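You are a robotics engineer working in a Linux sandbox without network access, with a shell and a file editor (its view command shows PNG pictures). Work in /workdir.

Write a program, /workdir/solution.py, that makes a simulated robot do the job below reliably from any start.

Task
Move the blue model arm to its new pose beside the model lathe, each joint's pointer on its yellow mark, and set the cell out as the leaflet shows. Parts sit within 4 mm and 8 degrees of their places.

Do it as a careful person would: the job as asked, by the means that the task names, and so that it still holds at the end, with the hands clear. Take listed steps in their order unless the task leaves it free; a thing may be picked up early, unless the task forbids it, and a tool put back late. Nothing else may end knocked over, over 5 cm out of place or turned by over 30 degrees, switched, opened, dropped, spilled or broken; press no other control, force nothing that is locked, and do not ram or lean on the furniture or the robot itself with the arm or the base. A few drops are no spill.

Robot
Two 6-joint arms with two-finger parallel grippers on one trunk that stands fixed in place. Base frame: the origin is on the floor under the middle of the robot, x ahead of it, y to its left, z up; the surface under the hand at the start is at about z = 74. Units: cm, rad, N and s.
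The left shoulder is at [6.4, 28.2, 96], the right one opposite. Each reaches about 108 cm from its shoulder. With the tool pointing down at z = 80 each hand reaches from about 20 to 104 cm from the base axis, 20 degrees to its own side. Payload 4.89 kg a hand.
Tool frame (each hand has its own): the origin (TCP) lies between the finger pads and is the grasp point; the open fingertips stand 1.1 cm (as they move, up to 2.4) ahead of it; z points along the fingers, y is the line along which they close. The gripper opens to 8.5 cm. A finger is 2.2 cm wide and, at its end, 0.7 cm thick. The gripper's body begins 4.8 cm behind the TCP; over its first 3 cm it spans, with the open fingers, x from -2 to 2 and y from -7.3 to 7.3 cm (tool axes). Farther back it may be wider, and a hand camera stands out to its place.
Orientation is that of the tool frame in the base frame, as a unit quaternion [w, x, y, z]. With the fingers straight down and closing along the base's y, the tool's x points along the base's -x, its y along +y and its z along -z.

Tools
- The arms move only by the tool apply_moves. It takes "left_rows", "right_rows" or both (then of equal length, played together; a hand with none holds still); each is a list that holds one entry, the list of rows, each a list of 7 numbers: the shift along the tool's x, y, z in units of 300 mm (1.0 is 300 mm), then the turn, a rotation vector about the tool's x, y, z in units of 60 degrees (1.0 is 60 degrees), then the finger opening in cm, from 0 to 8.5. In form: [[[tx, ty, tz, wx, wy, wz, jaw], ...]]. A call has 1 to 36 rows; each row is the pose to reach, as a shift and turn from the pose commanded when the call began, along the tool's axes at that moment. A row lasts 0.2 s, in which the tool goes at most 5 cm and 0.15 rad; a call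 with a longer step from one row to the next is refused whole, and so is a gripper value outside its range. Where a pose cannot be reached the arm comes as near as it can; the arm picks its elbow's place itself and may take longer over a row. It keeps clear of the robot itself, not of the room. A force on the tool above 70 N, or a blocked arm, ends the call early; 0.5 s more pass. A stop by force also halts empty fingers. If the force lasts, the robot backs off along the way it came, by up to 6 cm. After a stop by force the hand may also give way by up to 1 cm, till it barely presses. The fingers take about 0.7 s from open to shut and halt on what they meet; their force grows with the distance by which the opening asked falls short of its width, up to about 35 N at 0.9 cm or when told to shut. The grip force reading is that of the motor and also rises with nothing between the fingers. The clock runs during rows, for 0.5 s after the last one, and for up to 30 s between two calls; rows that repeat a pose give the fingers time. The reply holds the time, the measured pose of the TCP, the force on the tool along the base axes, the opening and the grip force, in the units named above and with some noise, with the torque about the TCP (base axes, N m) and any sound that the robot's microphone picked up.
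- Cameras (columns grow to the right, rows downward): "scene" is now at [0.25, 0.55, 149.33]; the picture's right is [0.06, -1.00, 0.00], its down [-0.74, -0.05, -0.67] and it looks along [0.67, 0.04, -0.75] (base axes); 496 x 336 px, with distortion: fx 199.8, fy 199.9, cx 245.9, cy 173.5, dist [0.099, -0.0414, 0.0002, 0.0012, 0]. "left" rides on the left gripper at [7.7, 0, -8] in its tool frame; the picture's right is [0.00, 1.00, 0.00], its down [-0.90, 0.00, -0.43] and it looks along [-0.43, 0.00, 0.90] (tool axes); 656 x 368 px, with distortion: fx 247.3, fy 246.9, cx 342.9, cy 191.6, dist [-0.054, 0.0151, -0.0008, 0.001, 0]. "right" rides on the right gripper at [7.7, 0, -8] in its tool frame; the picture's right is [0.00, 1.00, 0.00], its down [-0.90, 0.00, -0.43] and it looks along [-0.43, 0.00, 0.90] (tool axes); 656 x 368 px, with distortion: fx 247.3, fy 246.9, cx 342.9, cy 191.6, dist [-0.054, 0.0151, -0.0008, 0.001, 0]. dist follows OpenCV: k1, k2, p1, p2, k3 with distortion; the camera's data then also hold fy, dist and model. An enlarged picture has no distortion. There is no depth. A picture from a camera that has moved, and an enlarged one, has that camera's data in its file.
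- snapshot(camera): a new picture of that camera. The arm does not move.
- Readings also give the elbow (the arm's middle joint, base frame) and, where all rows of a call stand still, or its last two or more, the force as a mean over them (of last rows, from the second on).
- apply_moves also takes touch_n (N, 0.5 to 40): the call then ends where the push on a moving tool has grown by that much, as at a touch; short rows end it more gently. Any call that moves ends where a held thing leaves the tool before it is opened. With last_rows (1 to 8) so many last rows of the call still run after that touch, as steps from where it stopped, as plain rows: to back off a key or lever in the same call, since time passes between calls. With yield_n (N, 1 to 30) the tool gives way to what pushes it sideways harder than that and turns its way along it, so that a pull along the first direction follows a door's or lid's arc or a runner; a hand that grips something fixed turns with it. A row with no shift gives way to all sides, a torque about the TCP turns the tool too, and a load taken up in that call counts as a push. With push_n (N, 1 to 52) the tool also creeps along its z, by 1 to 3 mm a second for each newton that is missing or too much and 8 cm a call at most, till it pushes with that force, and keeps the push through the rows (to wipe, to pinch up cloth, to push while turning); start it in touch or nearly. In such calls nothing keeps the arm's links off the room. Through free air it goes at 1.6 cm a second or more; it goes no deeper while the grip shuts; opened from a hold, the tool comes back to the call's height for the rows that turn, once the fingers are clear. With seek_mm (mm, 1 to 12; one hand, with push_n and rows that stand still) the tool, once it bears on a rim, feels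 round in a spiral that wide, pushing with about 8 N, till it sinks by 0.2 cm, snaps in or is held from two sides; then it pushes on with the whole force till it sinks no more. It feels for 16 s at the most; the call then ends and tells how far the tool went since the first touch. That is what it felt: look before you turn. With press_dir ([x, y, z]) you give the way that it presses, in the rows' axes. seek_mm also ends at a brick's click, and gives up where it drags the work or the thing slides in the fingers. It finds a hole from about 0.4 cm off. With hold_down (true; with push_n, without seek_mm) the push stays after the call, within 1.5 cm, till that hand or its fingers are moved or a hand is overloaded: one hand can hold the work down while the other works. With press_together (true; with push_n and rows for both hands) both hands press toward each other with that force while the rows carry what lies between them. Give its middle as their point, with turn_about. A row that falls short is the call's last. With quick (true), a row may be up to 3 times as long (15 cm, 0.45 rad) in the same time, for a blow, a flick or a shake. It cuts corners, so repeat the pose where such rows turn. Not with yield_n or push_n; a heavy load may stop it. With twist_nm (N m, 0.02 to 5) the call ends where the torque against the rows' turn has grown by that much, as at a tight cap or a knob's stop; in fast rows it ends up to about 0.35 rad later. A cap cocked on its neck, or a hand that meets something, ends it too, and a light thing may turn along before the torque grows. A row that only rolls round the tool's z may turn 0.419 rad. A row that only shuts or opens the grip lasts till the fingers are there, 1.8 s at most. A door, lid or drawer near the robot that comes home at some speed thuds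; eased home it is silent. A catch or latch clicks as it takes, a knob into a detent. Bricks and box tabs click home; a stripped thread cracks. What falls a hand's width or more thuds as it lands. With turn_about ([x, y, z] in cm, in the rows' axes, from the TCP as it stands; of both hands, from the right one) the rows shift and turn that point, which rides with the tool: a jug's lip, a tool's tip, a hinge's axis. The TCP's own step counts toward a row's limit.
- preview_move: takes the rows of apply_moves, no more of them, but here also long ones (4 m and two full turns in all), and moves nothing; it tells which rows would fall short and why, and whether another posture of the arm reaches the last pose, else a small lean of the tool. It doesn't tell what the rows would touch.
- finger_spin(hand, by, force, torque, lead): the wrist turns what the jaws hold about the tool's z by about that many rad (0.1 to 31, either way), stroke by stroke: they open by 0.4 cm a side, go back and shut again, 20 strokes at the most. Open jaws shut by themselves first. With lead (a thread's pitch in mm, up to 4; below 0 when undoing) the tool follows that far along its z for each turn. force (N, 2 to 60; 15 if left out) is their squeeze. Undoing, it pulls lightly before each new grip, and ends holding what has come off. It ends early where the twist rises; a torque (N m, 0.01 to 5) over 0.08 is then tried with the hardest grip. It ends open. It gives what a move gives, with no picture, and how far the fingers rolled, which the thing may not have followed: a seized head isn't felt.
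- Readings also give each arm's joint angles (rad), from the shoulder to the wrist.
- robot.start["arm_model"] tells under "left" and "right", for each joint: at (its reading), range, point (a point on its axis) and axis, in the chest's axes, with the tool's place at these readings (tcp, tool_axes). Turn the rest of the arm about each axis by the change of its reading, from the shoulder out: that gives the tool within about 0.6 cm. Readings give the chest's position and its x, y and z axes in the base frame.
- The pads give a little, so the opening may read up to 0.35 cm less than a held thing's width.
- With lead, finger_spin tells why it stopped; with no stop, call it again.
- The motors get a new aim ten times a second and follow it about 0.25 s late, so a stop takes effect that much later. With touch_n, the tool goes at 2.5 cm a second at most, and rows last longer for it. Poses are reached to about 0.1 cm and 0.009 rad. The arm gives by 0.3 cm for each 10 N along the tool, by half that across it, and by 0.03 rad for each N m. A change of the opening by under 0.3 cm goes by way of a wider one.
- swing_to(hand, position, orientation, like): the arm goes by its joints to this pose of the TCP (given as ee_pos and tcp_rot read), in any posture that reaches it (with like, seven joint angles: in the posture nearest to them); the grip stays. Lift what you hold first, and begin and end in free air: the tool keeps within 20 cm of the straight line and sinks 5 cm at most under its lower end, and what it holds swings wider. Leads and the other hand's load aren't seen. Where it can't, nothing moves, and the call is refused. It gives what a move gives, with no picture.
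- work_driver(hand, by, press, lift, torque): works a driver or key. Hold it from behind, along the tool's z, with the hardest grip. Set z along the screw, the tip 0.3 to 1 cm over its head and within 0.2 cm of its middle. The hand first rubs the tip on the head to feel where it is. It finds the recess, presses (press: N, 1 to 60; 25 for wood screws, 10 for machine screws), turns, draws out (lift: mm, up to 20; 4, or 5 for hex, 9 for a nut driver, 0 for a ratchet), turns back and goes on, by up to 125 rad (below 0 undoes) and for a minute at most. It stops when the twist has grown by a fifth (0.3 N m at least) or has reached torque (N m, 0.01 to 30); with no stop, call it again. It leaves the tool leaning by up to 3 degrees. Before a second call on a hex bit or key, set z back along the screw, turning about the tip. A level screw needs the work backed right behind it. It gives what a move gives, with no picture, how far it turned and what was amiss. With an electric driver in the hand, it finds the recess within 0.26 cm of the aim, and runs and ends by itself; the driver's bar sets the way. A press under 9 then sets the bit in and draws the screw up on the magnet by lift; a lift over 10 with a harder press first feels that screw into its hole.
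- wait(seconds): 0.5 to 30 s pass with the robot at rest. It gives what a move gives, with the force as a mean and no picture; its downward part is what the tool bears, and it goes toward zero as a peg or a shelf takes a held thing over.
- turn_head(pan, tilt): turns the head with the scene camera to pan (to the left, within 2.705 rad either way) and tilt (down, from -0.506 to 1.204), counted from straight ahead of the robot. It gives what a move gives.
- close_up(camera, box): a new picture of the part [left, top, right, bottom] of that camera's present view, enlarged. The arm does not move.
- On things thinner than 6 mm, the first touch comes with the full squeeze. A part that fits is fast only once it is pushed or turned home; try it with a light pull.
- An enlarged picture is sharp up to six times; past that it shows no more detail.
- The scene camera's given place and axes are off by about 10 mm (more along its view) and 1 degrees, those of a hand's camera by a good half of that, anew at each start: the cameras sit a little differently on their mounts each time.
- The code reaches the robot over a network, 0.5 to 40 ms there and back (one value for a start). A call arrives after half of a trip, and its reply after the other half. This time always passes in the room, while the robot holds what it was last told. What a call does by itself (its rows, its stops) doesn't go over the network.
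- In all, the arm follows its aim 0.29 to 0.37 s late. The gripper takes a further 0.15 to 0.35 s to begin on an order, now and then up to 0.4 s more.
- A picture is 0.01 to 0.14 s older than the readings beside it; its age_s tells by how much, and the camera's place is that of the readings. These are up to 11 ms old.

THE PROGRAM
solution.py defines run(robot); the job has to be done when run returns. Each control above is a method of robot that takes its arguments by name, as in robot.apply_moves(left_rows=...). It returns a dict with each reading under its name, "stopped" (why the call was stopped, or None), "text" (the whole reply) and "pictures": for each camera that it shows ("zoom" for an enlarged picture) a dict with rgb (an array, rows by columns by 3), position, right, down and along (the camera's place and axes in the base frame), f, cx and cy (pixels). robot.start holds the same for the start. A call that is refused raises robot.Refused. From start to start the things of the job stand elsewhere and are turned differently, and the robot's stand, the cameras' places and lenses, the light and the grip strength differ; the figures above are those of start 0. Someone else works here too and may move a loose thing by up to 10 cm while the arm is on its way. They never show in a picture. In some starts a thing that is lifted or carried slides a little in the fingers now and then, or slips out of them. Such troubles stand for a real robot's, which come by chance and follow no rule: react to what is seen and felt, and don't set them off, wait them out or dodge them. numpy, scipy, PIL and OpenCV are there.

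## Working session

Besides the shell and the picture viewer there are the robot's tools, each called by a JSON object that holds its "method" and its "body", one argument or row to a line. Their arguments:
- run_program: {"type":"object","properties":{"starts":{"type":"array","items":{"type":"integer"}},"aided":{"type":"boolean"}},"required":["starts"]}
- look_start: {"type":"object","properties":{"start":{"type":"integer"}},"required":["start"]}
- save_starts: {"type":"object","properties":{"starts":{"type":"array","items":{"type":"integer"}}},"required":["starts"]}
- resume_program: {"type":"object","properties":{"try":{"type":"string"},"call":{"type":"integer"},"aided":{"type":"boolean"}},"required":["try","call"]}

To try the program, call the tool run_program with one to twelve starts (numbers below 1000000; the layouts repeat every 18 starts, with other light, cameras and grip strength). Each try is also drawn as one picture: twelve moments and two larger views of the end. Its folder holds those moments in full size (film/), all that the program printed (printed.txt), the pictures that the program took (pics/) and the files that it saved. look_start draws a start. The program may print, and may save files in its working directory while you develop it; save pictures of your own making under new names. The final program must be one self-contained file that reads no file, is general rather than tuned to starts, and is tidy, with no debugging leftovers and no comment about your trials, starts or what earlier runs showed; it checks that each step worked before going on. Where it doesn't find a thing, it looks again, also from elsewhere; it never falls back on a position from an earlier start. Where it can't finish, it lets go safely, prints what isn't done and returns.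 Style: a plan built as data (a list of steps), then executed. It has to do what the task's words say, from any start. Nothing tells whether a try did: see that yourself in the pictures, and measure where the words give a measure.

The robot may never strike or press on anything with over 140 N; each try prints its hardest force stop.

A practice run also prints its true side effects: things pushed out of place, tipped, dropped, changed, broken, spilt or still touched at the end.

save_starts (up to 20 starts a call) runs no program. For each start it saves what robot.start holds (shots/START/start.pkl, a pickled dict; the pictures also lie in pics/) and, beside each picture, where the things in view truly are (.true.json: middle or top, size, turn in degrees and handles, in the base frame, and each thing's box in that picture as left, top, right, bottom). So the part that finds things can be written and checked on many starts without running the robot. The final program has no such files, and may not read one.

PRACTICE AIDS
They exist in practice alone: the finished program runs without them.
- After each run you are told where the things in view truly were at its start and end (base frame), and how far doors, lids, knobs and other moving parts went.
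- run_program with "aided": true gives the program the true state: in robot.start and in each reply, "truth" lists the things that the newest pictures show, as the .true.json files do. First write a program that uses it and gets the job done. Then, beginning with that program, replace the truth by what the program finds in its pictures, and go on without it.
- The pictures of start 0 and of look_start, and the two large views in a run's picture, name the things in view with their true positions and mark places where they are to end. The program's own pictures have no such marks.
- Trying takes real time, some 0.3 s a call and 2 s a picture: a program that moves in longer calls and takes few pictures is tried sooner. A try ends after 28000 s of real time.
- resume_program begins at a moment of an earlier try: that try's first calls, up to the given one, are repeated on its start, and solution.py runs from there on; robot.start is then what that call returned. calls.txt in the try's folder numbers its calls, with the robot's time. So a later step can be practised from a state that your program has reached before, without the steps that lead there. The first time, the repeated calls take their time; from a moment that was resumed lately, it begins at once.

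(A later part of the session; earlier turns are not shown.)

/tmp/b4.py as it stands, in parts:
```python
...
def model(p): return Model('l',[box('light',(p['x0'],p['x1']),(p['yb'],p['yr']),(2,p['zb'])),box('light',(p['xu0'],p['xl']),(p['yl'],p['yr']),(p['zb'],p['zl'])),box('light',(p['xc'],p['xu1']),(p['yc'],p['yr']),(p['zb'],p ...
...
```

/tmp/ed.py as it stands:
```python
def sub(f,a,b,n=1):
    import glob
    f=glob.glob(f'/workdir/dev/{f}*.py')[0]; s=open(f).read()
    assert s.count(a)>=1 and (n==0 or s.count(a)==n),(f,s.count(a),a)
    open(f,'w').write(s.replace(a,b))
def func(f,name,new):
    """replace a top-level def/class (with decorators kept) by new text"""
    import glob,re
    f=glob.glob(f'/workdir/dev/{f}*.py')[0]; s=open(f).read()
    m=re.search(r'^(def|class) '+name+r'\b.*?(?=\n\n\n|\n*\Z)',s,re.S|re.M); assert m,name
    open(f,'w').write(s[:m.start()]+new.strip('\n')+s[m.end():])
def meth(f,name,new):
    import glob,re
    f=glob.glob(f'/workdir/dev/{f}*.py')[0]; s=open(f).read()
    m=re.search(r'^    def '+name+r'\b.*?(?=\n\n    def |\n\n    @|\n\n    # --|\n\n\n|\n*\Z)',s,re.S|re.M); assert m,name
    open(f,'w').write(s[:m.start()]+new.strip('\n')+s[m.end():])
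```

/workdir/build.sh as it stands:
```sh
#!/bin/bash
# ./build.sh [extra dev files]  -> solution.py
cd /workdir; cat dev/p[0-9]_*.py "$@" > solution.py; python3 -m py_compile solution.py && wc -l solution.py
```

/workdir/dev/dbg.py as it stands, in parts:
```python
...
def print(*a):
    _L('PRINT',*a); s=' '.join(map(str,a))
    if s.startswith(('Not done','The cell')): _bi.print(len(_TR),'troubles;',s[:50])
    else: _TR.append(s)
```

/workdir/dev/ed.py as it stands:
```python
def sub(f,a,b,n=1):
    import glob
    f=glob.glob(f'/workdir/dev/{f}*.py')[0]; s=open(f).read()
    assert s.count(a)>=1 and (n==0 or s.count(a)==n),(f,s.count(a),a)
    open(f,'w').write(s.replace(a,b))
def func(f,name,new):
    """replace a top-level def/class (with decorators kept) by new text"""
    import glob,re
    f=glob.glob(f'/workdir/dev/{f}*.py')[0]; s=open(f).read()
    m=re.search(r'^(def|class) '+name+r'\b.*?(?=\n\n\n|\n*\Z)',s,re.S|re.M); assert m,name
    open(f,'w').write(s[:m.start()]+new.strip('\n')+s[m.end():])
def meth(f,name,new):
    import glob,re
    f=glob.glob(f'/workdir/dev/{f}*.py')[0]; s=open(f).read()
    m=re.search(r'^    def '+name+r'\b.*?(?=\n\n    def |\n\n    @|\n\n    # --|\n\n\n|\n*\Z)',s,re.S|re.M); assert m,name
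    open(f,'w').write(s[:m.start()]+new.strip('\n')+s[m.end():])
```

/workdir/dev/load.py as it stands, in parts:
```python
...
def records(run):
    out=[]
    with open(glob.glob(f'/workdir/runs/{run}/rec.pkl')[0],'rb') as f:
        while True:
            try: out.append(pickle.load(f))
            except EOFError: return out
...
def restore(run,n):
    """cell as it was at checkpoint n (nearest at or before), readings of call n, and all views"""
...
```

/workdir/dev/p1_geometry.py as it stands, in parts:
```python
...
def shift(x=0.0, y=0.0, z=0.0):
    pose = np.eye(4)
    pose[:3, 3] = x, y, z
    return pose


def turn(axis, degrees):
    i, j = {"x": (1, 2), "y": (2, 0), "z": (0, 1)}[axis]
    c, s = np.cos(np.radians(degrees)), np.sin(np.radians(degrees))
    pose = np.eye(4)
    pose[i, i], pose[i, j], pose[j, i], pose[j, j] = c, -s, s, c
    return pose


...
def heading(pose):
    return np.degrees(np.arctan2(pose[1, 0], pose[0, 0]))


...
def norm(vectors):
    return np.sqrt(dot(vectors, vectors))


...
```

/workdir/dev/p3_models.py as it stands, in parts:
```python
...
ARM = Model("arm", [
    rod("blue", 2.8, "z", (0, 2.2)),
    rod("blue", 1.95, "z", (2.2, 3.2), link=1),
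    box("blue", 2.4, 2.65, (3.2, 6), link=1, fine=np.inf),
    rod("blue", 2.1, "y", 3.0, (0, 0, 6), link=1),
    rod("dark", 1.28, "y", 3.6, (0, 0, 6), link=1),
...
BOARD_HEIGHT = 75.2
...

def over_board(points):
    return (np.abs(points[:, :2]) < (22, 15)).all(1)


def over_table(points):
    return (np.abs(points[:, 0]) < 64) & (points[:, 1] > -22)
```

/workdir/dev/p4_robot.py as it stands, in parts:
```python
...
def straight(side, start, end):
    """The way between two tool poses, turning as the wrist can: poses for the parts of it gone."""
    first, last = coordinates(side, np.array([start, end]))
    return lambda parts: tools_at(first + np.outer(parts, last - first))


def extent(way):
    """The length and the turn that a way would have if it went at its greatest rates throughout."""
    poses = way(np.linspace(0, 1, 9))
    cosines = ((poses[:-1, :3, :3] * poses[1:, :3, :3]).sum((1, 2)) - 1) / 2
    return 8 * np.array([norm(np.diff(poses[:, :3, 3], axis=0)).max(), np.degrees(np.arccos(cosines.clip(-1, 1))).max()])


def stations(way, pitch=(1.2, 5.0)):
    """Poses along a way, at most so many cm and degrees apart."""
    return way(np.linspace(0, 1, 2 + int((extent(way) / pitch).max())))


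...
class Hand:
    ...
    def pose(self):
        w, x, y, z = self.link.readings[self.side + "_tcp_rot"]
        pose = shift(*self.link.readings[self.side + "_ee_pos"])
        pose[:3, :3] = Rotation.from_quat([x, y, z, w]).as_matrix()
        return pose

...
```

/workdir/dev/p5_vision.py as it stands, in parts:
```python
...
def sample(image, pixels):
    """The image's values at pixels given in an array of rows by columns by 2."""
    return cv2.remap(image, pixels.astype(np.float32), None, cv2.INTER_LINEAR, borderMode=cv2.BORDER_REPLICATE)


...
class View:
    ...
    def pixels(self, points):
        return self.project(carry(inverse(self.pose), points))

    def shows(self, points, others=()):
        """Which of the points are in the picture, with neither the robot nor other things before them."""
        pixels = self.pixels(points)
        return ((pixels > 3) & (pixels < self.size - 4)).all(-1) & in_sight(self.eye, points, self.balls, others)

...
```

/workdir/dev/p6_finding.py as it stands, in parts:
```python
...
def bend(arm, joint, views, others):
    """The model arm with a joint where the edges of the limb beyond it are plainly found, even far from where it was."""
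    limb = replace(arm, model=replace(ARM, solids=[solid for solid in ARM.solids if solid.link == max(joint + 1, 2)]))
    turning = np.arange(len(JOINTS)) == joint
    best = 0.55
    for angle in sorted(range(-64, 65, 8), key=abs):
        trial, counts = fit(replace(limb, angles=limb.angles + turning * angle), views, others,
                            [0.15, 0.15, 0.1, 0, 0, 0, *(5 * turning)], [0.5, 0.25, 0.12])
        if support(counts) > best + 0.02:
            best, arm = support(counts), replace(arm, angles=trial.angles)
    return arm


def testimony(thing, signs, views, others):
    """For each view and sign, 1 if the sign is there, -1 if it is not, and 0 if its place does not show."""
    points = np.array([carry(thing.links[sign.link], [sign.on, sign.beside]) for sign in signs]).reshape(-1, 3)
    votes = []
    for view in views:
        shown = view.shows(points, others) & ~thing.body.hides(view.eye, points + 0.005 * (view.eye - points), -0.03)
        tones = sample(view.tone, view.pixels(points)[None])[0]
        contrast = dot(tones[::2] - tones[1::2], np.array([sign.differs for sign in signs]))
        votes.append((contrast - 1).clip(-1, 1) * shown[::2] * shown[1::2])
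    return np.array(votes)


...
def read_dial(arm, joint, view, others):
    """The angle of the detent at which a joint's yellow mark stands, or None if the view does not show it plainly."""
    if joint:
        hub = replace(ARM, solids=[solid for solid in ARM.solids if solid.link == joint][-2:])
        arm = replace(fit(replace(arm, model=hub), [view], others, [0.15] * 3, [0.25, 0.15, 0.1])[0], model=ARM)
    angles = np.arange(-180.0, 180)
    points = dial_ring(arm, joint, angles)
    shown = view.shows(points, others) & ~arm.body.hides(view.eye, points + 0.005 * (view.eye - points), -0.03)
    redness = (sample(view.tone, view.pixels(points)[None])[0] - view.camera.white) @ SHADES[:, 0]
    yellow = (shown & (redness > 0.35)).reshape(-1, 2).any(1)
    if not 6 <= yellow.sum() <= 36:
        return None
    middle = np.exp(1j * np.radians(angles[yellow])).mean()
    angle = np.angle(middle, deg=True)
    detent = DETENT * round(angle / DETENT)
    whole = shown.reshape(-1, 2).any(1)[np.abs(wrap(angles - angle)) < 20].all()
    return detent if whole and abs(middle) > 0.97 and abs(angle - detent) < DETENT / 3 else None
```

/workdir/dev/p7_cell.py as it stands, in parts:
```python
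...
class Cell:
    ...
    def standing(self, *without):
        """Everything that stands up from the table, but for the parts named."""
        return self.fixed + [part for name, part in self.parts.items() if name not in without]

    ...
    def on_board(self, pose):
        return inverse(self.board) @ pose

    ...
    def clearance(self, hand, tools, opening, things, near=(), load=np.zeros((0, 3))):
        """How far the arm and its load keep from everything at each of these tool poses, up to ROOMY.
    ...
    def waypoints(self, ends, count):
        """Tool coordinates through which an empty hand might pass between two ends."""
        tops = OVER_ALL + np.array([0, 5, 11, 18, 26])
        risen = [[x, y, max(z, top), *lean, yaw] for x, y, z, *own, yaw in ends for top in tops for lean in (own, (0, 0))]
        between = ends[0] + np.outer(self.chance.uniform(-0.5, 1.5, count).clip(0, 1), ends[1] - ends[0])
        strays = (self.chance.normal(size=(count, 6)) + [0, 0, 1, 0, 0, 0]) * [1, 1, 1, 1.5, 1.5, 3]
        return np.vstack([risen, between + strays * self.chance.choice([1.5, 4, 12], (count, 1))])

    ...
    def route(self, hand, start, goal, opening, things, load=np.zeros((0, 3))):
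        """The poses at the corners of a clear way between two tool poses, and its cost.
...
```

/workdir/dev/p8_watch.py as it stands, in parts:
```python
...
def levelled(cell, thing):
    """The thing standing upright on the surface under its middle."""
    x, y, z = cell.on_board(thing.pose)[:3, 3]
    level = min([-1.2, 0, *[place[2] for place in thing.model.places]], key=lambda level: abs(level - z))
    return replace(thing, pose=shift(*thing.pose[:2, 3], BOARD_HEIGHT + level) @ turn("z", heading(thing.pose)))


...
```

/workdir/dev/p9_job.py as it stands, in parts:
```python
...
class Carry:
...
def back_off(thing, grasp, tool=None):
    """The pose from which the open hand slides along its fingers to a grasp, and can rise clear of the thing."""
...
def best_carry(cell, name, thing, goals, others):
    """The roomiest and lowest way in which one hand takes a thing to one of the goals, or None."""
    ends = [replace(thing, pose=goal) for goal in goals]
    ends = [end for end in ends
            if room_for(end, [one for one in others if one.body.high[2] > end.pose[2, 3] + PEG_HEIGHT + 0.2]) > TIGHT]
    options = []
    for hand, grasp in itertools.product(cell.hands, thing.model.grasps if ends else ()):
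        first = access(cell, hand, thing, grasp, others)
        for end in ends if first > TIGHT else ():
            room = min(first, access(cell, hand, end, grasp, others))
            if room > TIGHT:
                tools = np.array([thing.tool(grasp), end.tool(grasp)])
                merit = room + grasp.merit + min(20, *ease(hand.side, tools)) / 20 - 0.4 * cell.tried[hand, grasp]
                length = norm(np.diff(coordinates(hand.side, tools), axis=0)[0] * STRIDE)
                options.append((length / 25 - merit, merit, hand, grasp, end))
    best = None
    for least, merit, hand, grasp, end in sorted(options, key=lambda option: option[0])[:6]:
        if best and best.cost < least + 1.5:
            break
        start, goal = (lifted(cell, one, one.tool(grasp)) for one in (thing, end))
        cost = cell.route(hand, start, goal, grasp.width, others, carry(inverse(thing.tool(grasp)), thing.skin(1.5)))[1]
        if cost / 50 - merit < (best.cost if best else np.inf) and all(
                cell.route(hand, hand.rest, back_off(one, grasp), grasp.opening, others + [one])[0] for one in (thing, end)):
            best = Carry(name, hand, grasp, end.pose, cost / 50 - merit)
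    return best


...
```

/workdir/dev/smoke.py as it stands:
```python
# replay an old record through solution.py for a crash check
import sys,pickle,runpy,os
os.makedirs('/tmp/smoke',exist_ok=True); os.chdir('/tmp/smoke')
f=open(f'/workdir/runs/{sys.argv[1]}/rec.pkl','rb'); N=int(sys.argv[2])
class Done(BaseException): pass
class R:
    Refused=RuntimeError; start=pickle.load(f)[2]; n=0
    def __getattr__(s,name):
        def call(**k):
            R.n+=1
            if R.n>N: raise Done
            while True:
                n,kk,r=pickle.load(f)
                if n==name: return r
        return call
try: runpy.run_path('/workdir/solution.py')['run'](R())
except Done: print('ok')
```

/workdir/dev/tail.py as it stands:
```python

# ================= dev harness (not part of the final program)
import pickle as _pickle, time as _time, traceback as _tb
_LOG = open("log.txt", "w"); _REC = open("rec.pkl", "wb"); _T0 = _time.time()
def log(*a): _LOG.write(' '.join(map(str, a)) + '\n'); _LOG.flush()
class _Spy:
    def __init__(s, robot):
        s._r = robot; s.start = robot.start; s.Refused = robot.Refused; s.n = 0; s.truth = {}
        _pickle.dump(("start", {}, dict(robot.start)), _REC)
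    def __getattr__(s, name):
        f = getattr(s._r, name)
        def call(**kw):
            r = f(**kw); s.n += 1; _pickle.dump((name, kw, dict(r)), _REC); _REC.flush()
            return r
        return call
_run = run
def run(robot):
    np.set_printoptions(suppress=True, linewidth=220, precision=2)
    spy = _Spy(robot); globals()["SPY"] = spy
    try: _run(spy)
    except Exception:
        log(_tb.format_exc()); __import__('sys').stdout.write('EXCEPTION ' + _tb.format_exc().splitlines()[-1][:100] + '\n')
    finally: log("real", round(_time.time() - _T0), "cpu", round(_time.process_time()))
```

```bash
cd /workdir; cat > /tmp/v3.py <<'E'
exec(open('/workdir/dev/load.py').read())
c,views=restore('023_start80',115)
rec=records('023_start80')
for k in range(112): c.link.readings.update(rec[k][2])
hand=c.hands[0]; hand.aim=hand.pose; hand.opening=7.2; name='arm'; hand.grasp=ARM.grasps[23]
back = (back_off(c.parts[name], hand.grasp, hand.aim) - hand.aim)[:3, 3]; print(back)
for steeper in (0, 0.4, 0.7, 1):
    way = straight(hand.side, hand.aim, shift(*(1 - steeper) * back + [0, 0, steeper * norm(back)]) @ hand.aim)
    print(steeper,c.clearance(hand, stations(way), hand.opening, c.standing(name, "plinth")))
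E
python3 /tmp/v3.py; ./build.sh dev/dbg.py dev/tail.py; python3 dev/smoke.py 023_start57 45 2>&1 | tail -3; cat dev/sm.sh; cat dev/slips.py; python3 dev/slips.py '02[0-3]_*' | tail -80
```

```text
[ 7.587 -3.098  5.73 ]
0 [ 1.136  0.973  0.35  -0.546 -1.42  -2.055 -1.693 -1.074 -0.437 -0.943]
0.4 [ 1.136  1.384  0.936  0.328 -0.12  -0.126  0.313  1.044  1.924]
0.7 [1.136 1.699 1.547 1.266 1.244 1.537 2.087 2.5   2.5  ]
1 [1.136 1.913 2.158 2.184 2.419 2.5   2.5   2.5   2.5   2.5  ]
2095 solution.py
ok
#!/bin/bash
# sm.sh RUNGLOB : troubles per run
for d in /workdir/runs/$1; do echo "## $(basename $d) $(tail -1 $d/log.txt | cut -c1-60)"; grep -E 'PRINT|Error|stopped in|heard: [^c]' $d/log.txt | sed -E 's/ t *[0-9.]+ c *[0-9]+ +/ /; s/  +/ /g; s/; the commanded pos.*//; s/stopped in row/row/; s/PRINT //' | grep -vE "touch_n': 8\}|it sank" | cut -c1-${W:-170} | head -${N:-8}; done
# relative motion of held parts (truth) between calls
import sys,pickle,glob,numpy as np
from scipy.spatial.transform import Rotation as R
np.set_printoptions(precision=1,suppress=True)
for d in sorted(sum([glob.glob(f'/workdir/runs/{a}') for a in sys.argv[1:]],[])):
    f=open(d+'/rec.pkl','rb'); i=-1; last={}; held=0
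    while True:
        try: n,k,r=pickle.load(f)
        except Exception: break
        i+=1
        if n!='apply_moves': continue
        s='left' if 'left_rows' in k else 'right'; rows=k[s+'_rows'][0]
        if r[s+"_finger_gap"]<rows[0][6]+0.18 and not r["stopped"]: last.pop(s,None); continue
        p=np.array(r[s+'_ee_pos']); q=r[s+'_tcp_rot']; M=R.from_quat([*q[1:],q[0]]).as_matrix()
        T=[t for t in r.get('truth') or [] if 'now' not in t and any(x in t['name'] for x in('plinth','station','drill','magazine','fence','blue'))]
        if not T: continue
        if s in last: T=[t for t in T if t['name']==last[s][0]] or T
        t=min(T,key=lambda t:np.linalg.norm((np.array(t['centre'])-p)[:2])+(3 if 'plinth' in t['name'] and p[2]>80 else 0))
        rel=M.T@(np.array(t['centre'])-p)
        if s in last and last[s][0]==t['name'] and 'touch_n' not in k and 'push_n' not in k:
            if np.linalg.norm(rel-last[s][1])>0.35: print(d[-11:],i,t['name'][6:12],'moved',rel-last[s][1],'tilt',last[s][2],t['tilt'],'gap',last[s][3],r[s+'_finger_gap'],'F',r[s+'_grasp_force'],'dt %.1f held %.1f'%(r['clock']-last[s][4],r['clock']-last[s][5]),'foot %.1f'%t['foot_top_z'][0],(r['stopped'] or '')[:40])
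        last[s]=(t['name'],rel,t['tilt'],r[s+'_finger_gap'],r['clock'],last[s][5] if s in last else r['clock'])
/020_start4 294 magazi moved [ 0.2 -0.   2. ] tilt 0 0 gap 2.18 2.18 F 25.2 dt 2.5 held 8.8 foot 74.0 
/020_start4 399 fence moved [ 0.  -0.1  2.3] tilt 0 1 gap 0.56 0.62 F 24.7 dt 3.3 held 5.9 foot 74.0 
021_start48 88 odel a moved [-0.6 -0.   0.5] tilt 1 7 gap 2.08 2.08 F 18.2 dt 3.3 held 5.9 foot 76.6 
021_start49 90 odel a moved [ 0.5 -0.   0.4] tilt 0 4 gap 2.09 2.09 F 18.2 dt 2.8 held 2.8 foot 76.9 
021_start49 94 odel a moved [0.3 0.1 0.3] tilt 4 6 gap 2.09 2.09 F 18.2 dt 4.9 held 7.7 foot 76.7 
021_start49 360 fence moved [ 0.2 -0.   0.5] tilt 0 3 gap 0.57 0.57 F 28.1 dt 3.3 held 20.8 foot 76.9 
021_start49 366 fence moved [ 1.7 -0.   2.4] tilt 2 6 gap 0.57 0.58 F 29.4 dt 3.2 held 28.8 foot 74.2 
021_start49 379 fence moved [0.2 0.5 2.2] tilt 1 1 gap 0.58 0.0 F 24.9 dt 1.9 held 44.9 foot 75.2 stopped in row 6 (left hand): the held t
021_start52 47 odel a moved [ 1.2 -0.1  1.9] tilt 0 0 gap 2.11 2.11 F 29.5 dt 3.3 held 3.3 foot 75.2 
022_start55 55 plinth moved [-0.6 -0.3  1.7] tilt 0 11 gap 5.58 5.22 F 0.8 dt 3.5 held 15.1 foot 75.2 stopped in row 12 (right hand): the held
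022_start57 88 odel a moved [0.2 0.  1.6] tilt 0 0 gap 2.09 2.09 F 16.8 dt 2.7 held 4.5 foot 74.3 
022_start58 102 odel a moved [-0.3 -0.   0.2] tilt 3 2 gap 2.09 2.09 F 20.4 dt 5.7 held 19.1 foot 80.1 
022_start59 307 magazi moved [0.3 0.  1.6] tilt 0 5 gap 2.13 2.13 F 23.9 dt 2.6 held 4.5 foot 74.1 
022_start61 92 odel a moved [-0.3 -0.   0.3] tilt 0 3 gap 2.1 2.1 F 19.1 dt 2.6 held 2.6 foot 75.7 
022_start61 95 odel a moved [-0.4  0.1  0.2] tilt 3 5 gap 2.1 2.1 F 17.9 dt 4.1 held 6.7 foot 75.5 
022_start64 402 fence moved [-2.9  2.1  3.7] tilt 0 0 gap 0.57 0.0 F 22.0 dt 2.3 held 10.0 foot 74.0 stopped in row 8 (left hand): the held t
023_start49 88 odel a moved [ 0.3 -0.   0.3] tilt 0 4 gap 2.09 2.09 F 17.7 dt 2.3 held 2.3 foot 76.8 
023_start49 92 odel a moved [ 0.4 -0.   0.3] tilt 4 7 gap 2.09 2.09 F 17.9 dt 5.3 held 7.6 foot 76.5 
023_start49 100 odel a moved [0.1 0.  0.6] tilt 0 1 gap 2.09 2.09 F 17.9 dt 3.1 held 18.9 foot 78.2 
023_start49 238 statio moved [0.  0.  0.6] tilt 0 0 gap 4.93 4.93 F 24.2 dt 2.6 held 22.6 foot 78.9 
023_start49 386 fence moved [ 0.2 -0.1  0.5] tilt 0 3 gap 0.54 0.54 F 29.4 dt 2.4 held 25.2 foot 75.2 
023_start52 53 odel a moved [-0.2  0.1  2.4] tilt 0 0 gap 2.07 2.13 F 24.3 dt 4.0 held 11.9 foot 75.2 
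023_start52 407 fence moved [ 0.2 -0.1  0.5] tilt 0 2 gap 0.57 0.57 F 29.6 dt 2.5 held 22.1 foot 75.5 
023_start55 225 statio moved [-0.  -0.   0.4] tilt 0 0 gap 4.96 4.92 F 18.3 dt 3.0 held 11.8 foot 77.2 
023_start57 91 odel a moved [-0.2  0.   0.8] tilt 0 1 gap 2.08 2.08 F 19.9 dt 4.2 held 8.5 foot 75.2 
023_start57 112 odel a moved [-0.2  0.   0.8] tilt 1 0 gap 2.08 2.08 F 20.1 dt 2.2 held 33.6 foot 79.6 
023_start57 334 magazi moved [ 0.6 -0.1  1.8] tilt 0 0 gap 2.16 2.16 F 20.3 dt 2.5 held 10.3 foot 74.0 
023_start59 398 fence moved [ 0.2 -0.1  0.3] tilt 0 2 gap 0.57 0.57 F 28.9 dt 2.6 held 35.8 foot 75.4 
023_start64 358 fence moved [-0.1  0.   2. ] tilt 0 0 gap 0.57 0.6 F 25.6 dt 3.4 held 11.3 foot 74.0 
023_start74 93 odel a moved [ 0.1 -0.   2.3] tilt 0 0 gap 2.06 2.06 F 19.6 dt 3.2 held 3.2 foot 75.2 
023_start77 273 statio moved [ 0.2 -0.   0.6] tilt 0 1 gap 4.93 4.95 F 25.3 dt 2.4 held 16.1 foot 76.0 
023_start77 429 fence moved [0.3 0.  0.3] tilt 0 2 gap 0.57 0.57 F 41.6 dt 3.1 held 51.1 foot 75.1 
023_start78 90 odel a moved [ 0.5 -0.   0.3] tilt 14 14 gap 2.07 2.07 F 19.7 dt 3.1 held 3.1 foot 75.6 
023_start78 410 fence moved [-0.   0.   0.7] tilt 0 0 gap 0.53 0.53 F 30.9 dt 3.1 held 38.3 foot 75.2 
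023_start78 454 fence moved [0.  0.  0.4] tilt 0 0 gap 0.55 0.55 F 30.7 dt 2.5 held 2.5 foot 75.5 
023_start80 53 plinth moved [-0.   0.   0.6] tilt 0 1 gap 5.61 5.61 F 16.5 dt 3.2 held 10.4 foot 75.5 
023_start80 111 odel a moved [-6.3  0.7  2.8] tilt 0 0 gap 5.59 4.82 F 1.8 dt 3.7 held 32.3 foot 75.2 stopped in row 12 (left hand): the held 
023_start80 114 odel a moved [-0.8  0.  -0.1] tilt 0 0 gap 7.22 7.22 F 0.2 dt 1.9 held 1.9 foot 75.2 stopped in row 7 (left hand): the force 
023_start80 115 odel a moved [-0.6  0.  -0.1] tilt 0 0 gap 7.22 7.22 F 0.0 dt 1.9 held 3.8 foot 75.2 stopped in row 7 (left hand): the force 
023_start80 381 statio moved [-0.   0.1  0.5] tilt 0 0 gap 4.9 4.9 F 23.1 dt 2.6 held 13.2 foot 77.8 
023_start83 328 magazi moved [0.6 0.8 2.9] tilt 0 18 gap 2.15 2.33 F 26.8 dt 2.3 held 39.1 foot 75.2 
023_start83 332 magazi moved [0.  0.4 0.1] tilt 18 8 gap 2.33 2.22 F 25.3 dt 4.0 held 43.1 foot 77.8 
```

```bash
cd /workdir; cat dev/p[0-9]_*.py > /tmp/s.py; awk 'length>120{print FILENAME": "FNR": "length}' dev/p[0-9]_*.py; python3 -m pyflakes /tmp/s.py 2>&1 | head; python3 - <<'E'
import re,ast,collections
s=open('/tmp/s.py').read(); t=ast.parse(s)
names=collections.Counter(re.findall(r'[A-Za-z_]\w*',s))
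for n in ast.walk(t):
    if isinstance(n,(ast.FunctionDef,ast.ClassDef)) and names[n.name]<2: print('unused def',n.name)
    if isinstance(n,ast.Name) and isinstance(n.ctx,ast.Store) and names[n.id]<2: print('unused name',n.id,n.lineno)
    if isinstance(n,ast.Attribute) and isinstance(n.ctx,ast.Store) and names[n.attr]<2: print('unused attr',n.attr,n.lineno)
    if isinstance(n,ast.FunctionDef):
        used={m.id for m in ast.walk(n) if isinstance(m,ast.Name) and isinstance(m.ctx,ast.Load)}
        for a in n.args.args:
            if a.arg not in used and a.arg!='self': print('unused arg',n.name,a.arg)
        for m in ast.walk(n):
            if isinstance(m,ast.Name) and isinstance(m.ctx,ast.Store) and m.id not in used and m.id!='_': print('unused local',n.name,m.id)
print(re.findall(r'\n{4,}',s))
E
```

```text
dev/p4_robot.py: 108: 121
dev/p6_finding.py: 102: 121
dev/p7_cell.py: 111: 122
dev/p8_watch.py: 46: 121
dev/p9_job.py: 67: 125
python3.13: No module named pyflakes
unused local levelled x
unused local levelled y
unused def run
['\n\n\n\n']
```

```bash
cd /workdir; cat > /tmp/e3.py <<'E'
exec(open('/workdir/dev/ed.py').read())
sub('p4','''    return 8 * np.array([norm(np.diff(poses[:, :3, 3], axis=0)).max(), np.degrees(np.arccos(cosines.clip(-1, 1))).max()])
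''','''    lengths, angles = norm(np.diff(poses[:, :3, 3], axis=0)), np.degrees(np.arccos(cosines.clip(-1, 1)))
    return 8 * np.array([lengths.max(), angles.max()])
''')
sub('p6','"""The model arm with a joint where the edges of the limb beyond it are plainly found, even far from where it was."""','"""The model arm with a joint turned, even far, to where the edges of the limb beyond it are plainly found."""')
sub('p7','''        risen = [[x, y, max(z, top), *lean, yaw] for x, y, z, *own, yaw in ends for top in tops for lean in (own, (0, 0))]
        between = ends[0] + np.outer(''','''        risen = [[x, y, max(z, top), *tilt, yaw]
                 for x, y, z, *own, yaw in ends for top in tops for tilt in (own, (0, 0))]
        midway = ends[0] + np.outer(''')
sub('p7','np.vstack([risen, between + strays','np.vstack([risen, midway + strays')
sub('p8','''    x, y, z = cell.on_board(thing.pose)[:3, 3]
    level = min([-1.2, 0, *[place[2] for place in thing.model.places]], key=lambda level: abs(level - z))
    return replace(thing, pose=shift(*thing.pose[:2, 3], BOARD_HEIGHT + level) @ turn("z", heading(thing.pose)))
''','''    x, y, z = thing.pose[:3, 3]
    levels = BOARD_HEIGHT + np.array([-1.2, 0, *[place[2] for place in thing.model.places]])
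    return replace(thing, pose=shift(x, y, levels[np.abs(levels - z).argmin()]) @ turn("z", heading(thing.pose)))
''')
sub('p9','''        if cost / 50 - merit < (best.cost if best else np.inf) and all(
                cell.route(hand, hand.rest, back_off(one, grasp), grasp.opening, others + [one])[0] for one in (thing, end)):
            best = Carry(name, hand, grasp, end.pose, cost / 50 - merit)
''','''        ways_in = (cell.route(hand, hand.rest, back_off(one, grasp), grasp.opening, others + [one])[0]
                   for one in (thing, end))
        if cost / 50 - merit < (best.cost if best else np.inf) and all(ways_in):
            best = Carry(name, hand, grasp, end.pose, cost / 50 - merit)
''')
sub('p3','''])



def over_board''','''])


def over_board''')
E
python3 /tmp/e3.py; sed -n 44,48p dev/p8_watch.py;  awk 'length>120{print FILENAME": "FNR": "$0}' dev/p[0-9]_*.py
```

```text
        if support(counts[[view in own for view in views]]) < 0.35:
            raise Trouble(f"the {camera.name} camera does not show the board's printed outlines where they belong")
        camera.white = np.median(np.vstack([sample(view.tone, view.pixels(blank)[None])[0][view.shows(blank, cell.fixed)]
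                                            for view in own]), 0)
    cell.calibrated = True
dev/p8_watch.py: 46:         camera.white = np.median(np.vstack([sample(view.tone, view.pixels(blank)[None])[0][view.shows(blank, cell.fixed)]
```

```bash
cd /workdir; cat > /tmp/e4.py <<'E'
exec(open('/workdir/dev/ed.py').read())
sub('p8','''        camera.white = np.median(np.vstack([sample(view.tone, view.pixels(blank)[None])[0][view.shows(blank, cell.fixed)]
                                            for view in own]), 0)
''','''        tones = [view.tones(blank)[view.shows(blank, cell.fixed)] for view in own]
        camera.white = np.median(np.vstack(tones), 0)
''')
sub('p5','''    def shows(self, points, others=()):''','''    def tones(self, points):
        return sample(self.tone, self.pixels(points)[None])[0]

    def shows(self, points, others=()):''')
sub('p6','tones = sample(view.tone, view.pixels(points)[None])[0]','tones = view.tones(points)')
sub('p6','(sample(view.tone, view.pixels(points)[None])[0] - view.camera.white)','(view.tones(points) - view.camera.white)')
E
python3 /tmp/e4.py; ./build.sh dev/dbg.py dev/tail.py; python3 dev/smoke.py 023_start57 45 2>&1 | tail -3; df -h /workdir | tail -1; du -sh runs
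```

```text
2100 solution.py
ok
/dev/vda        252G   12G   71G  14% /
9.7G	runs
```

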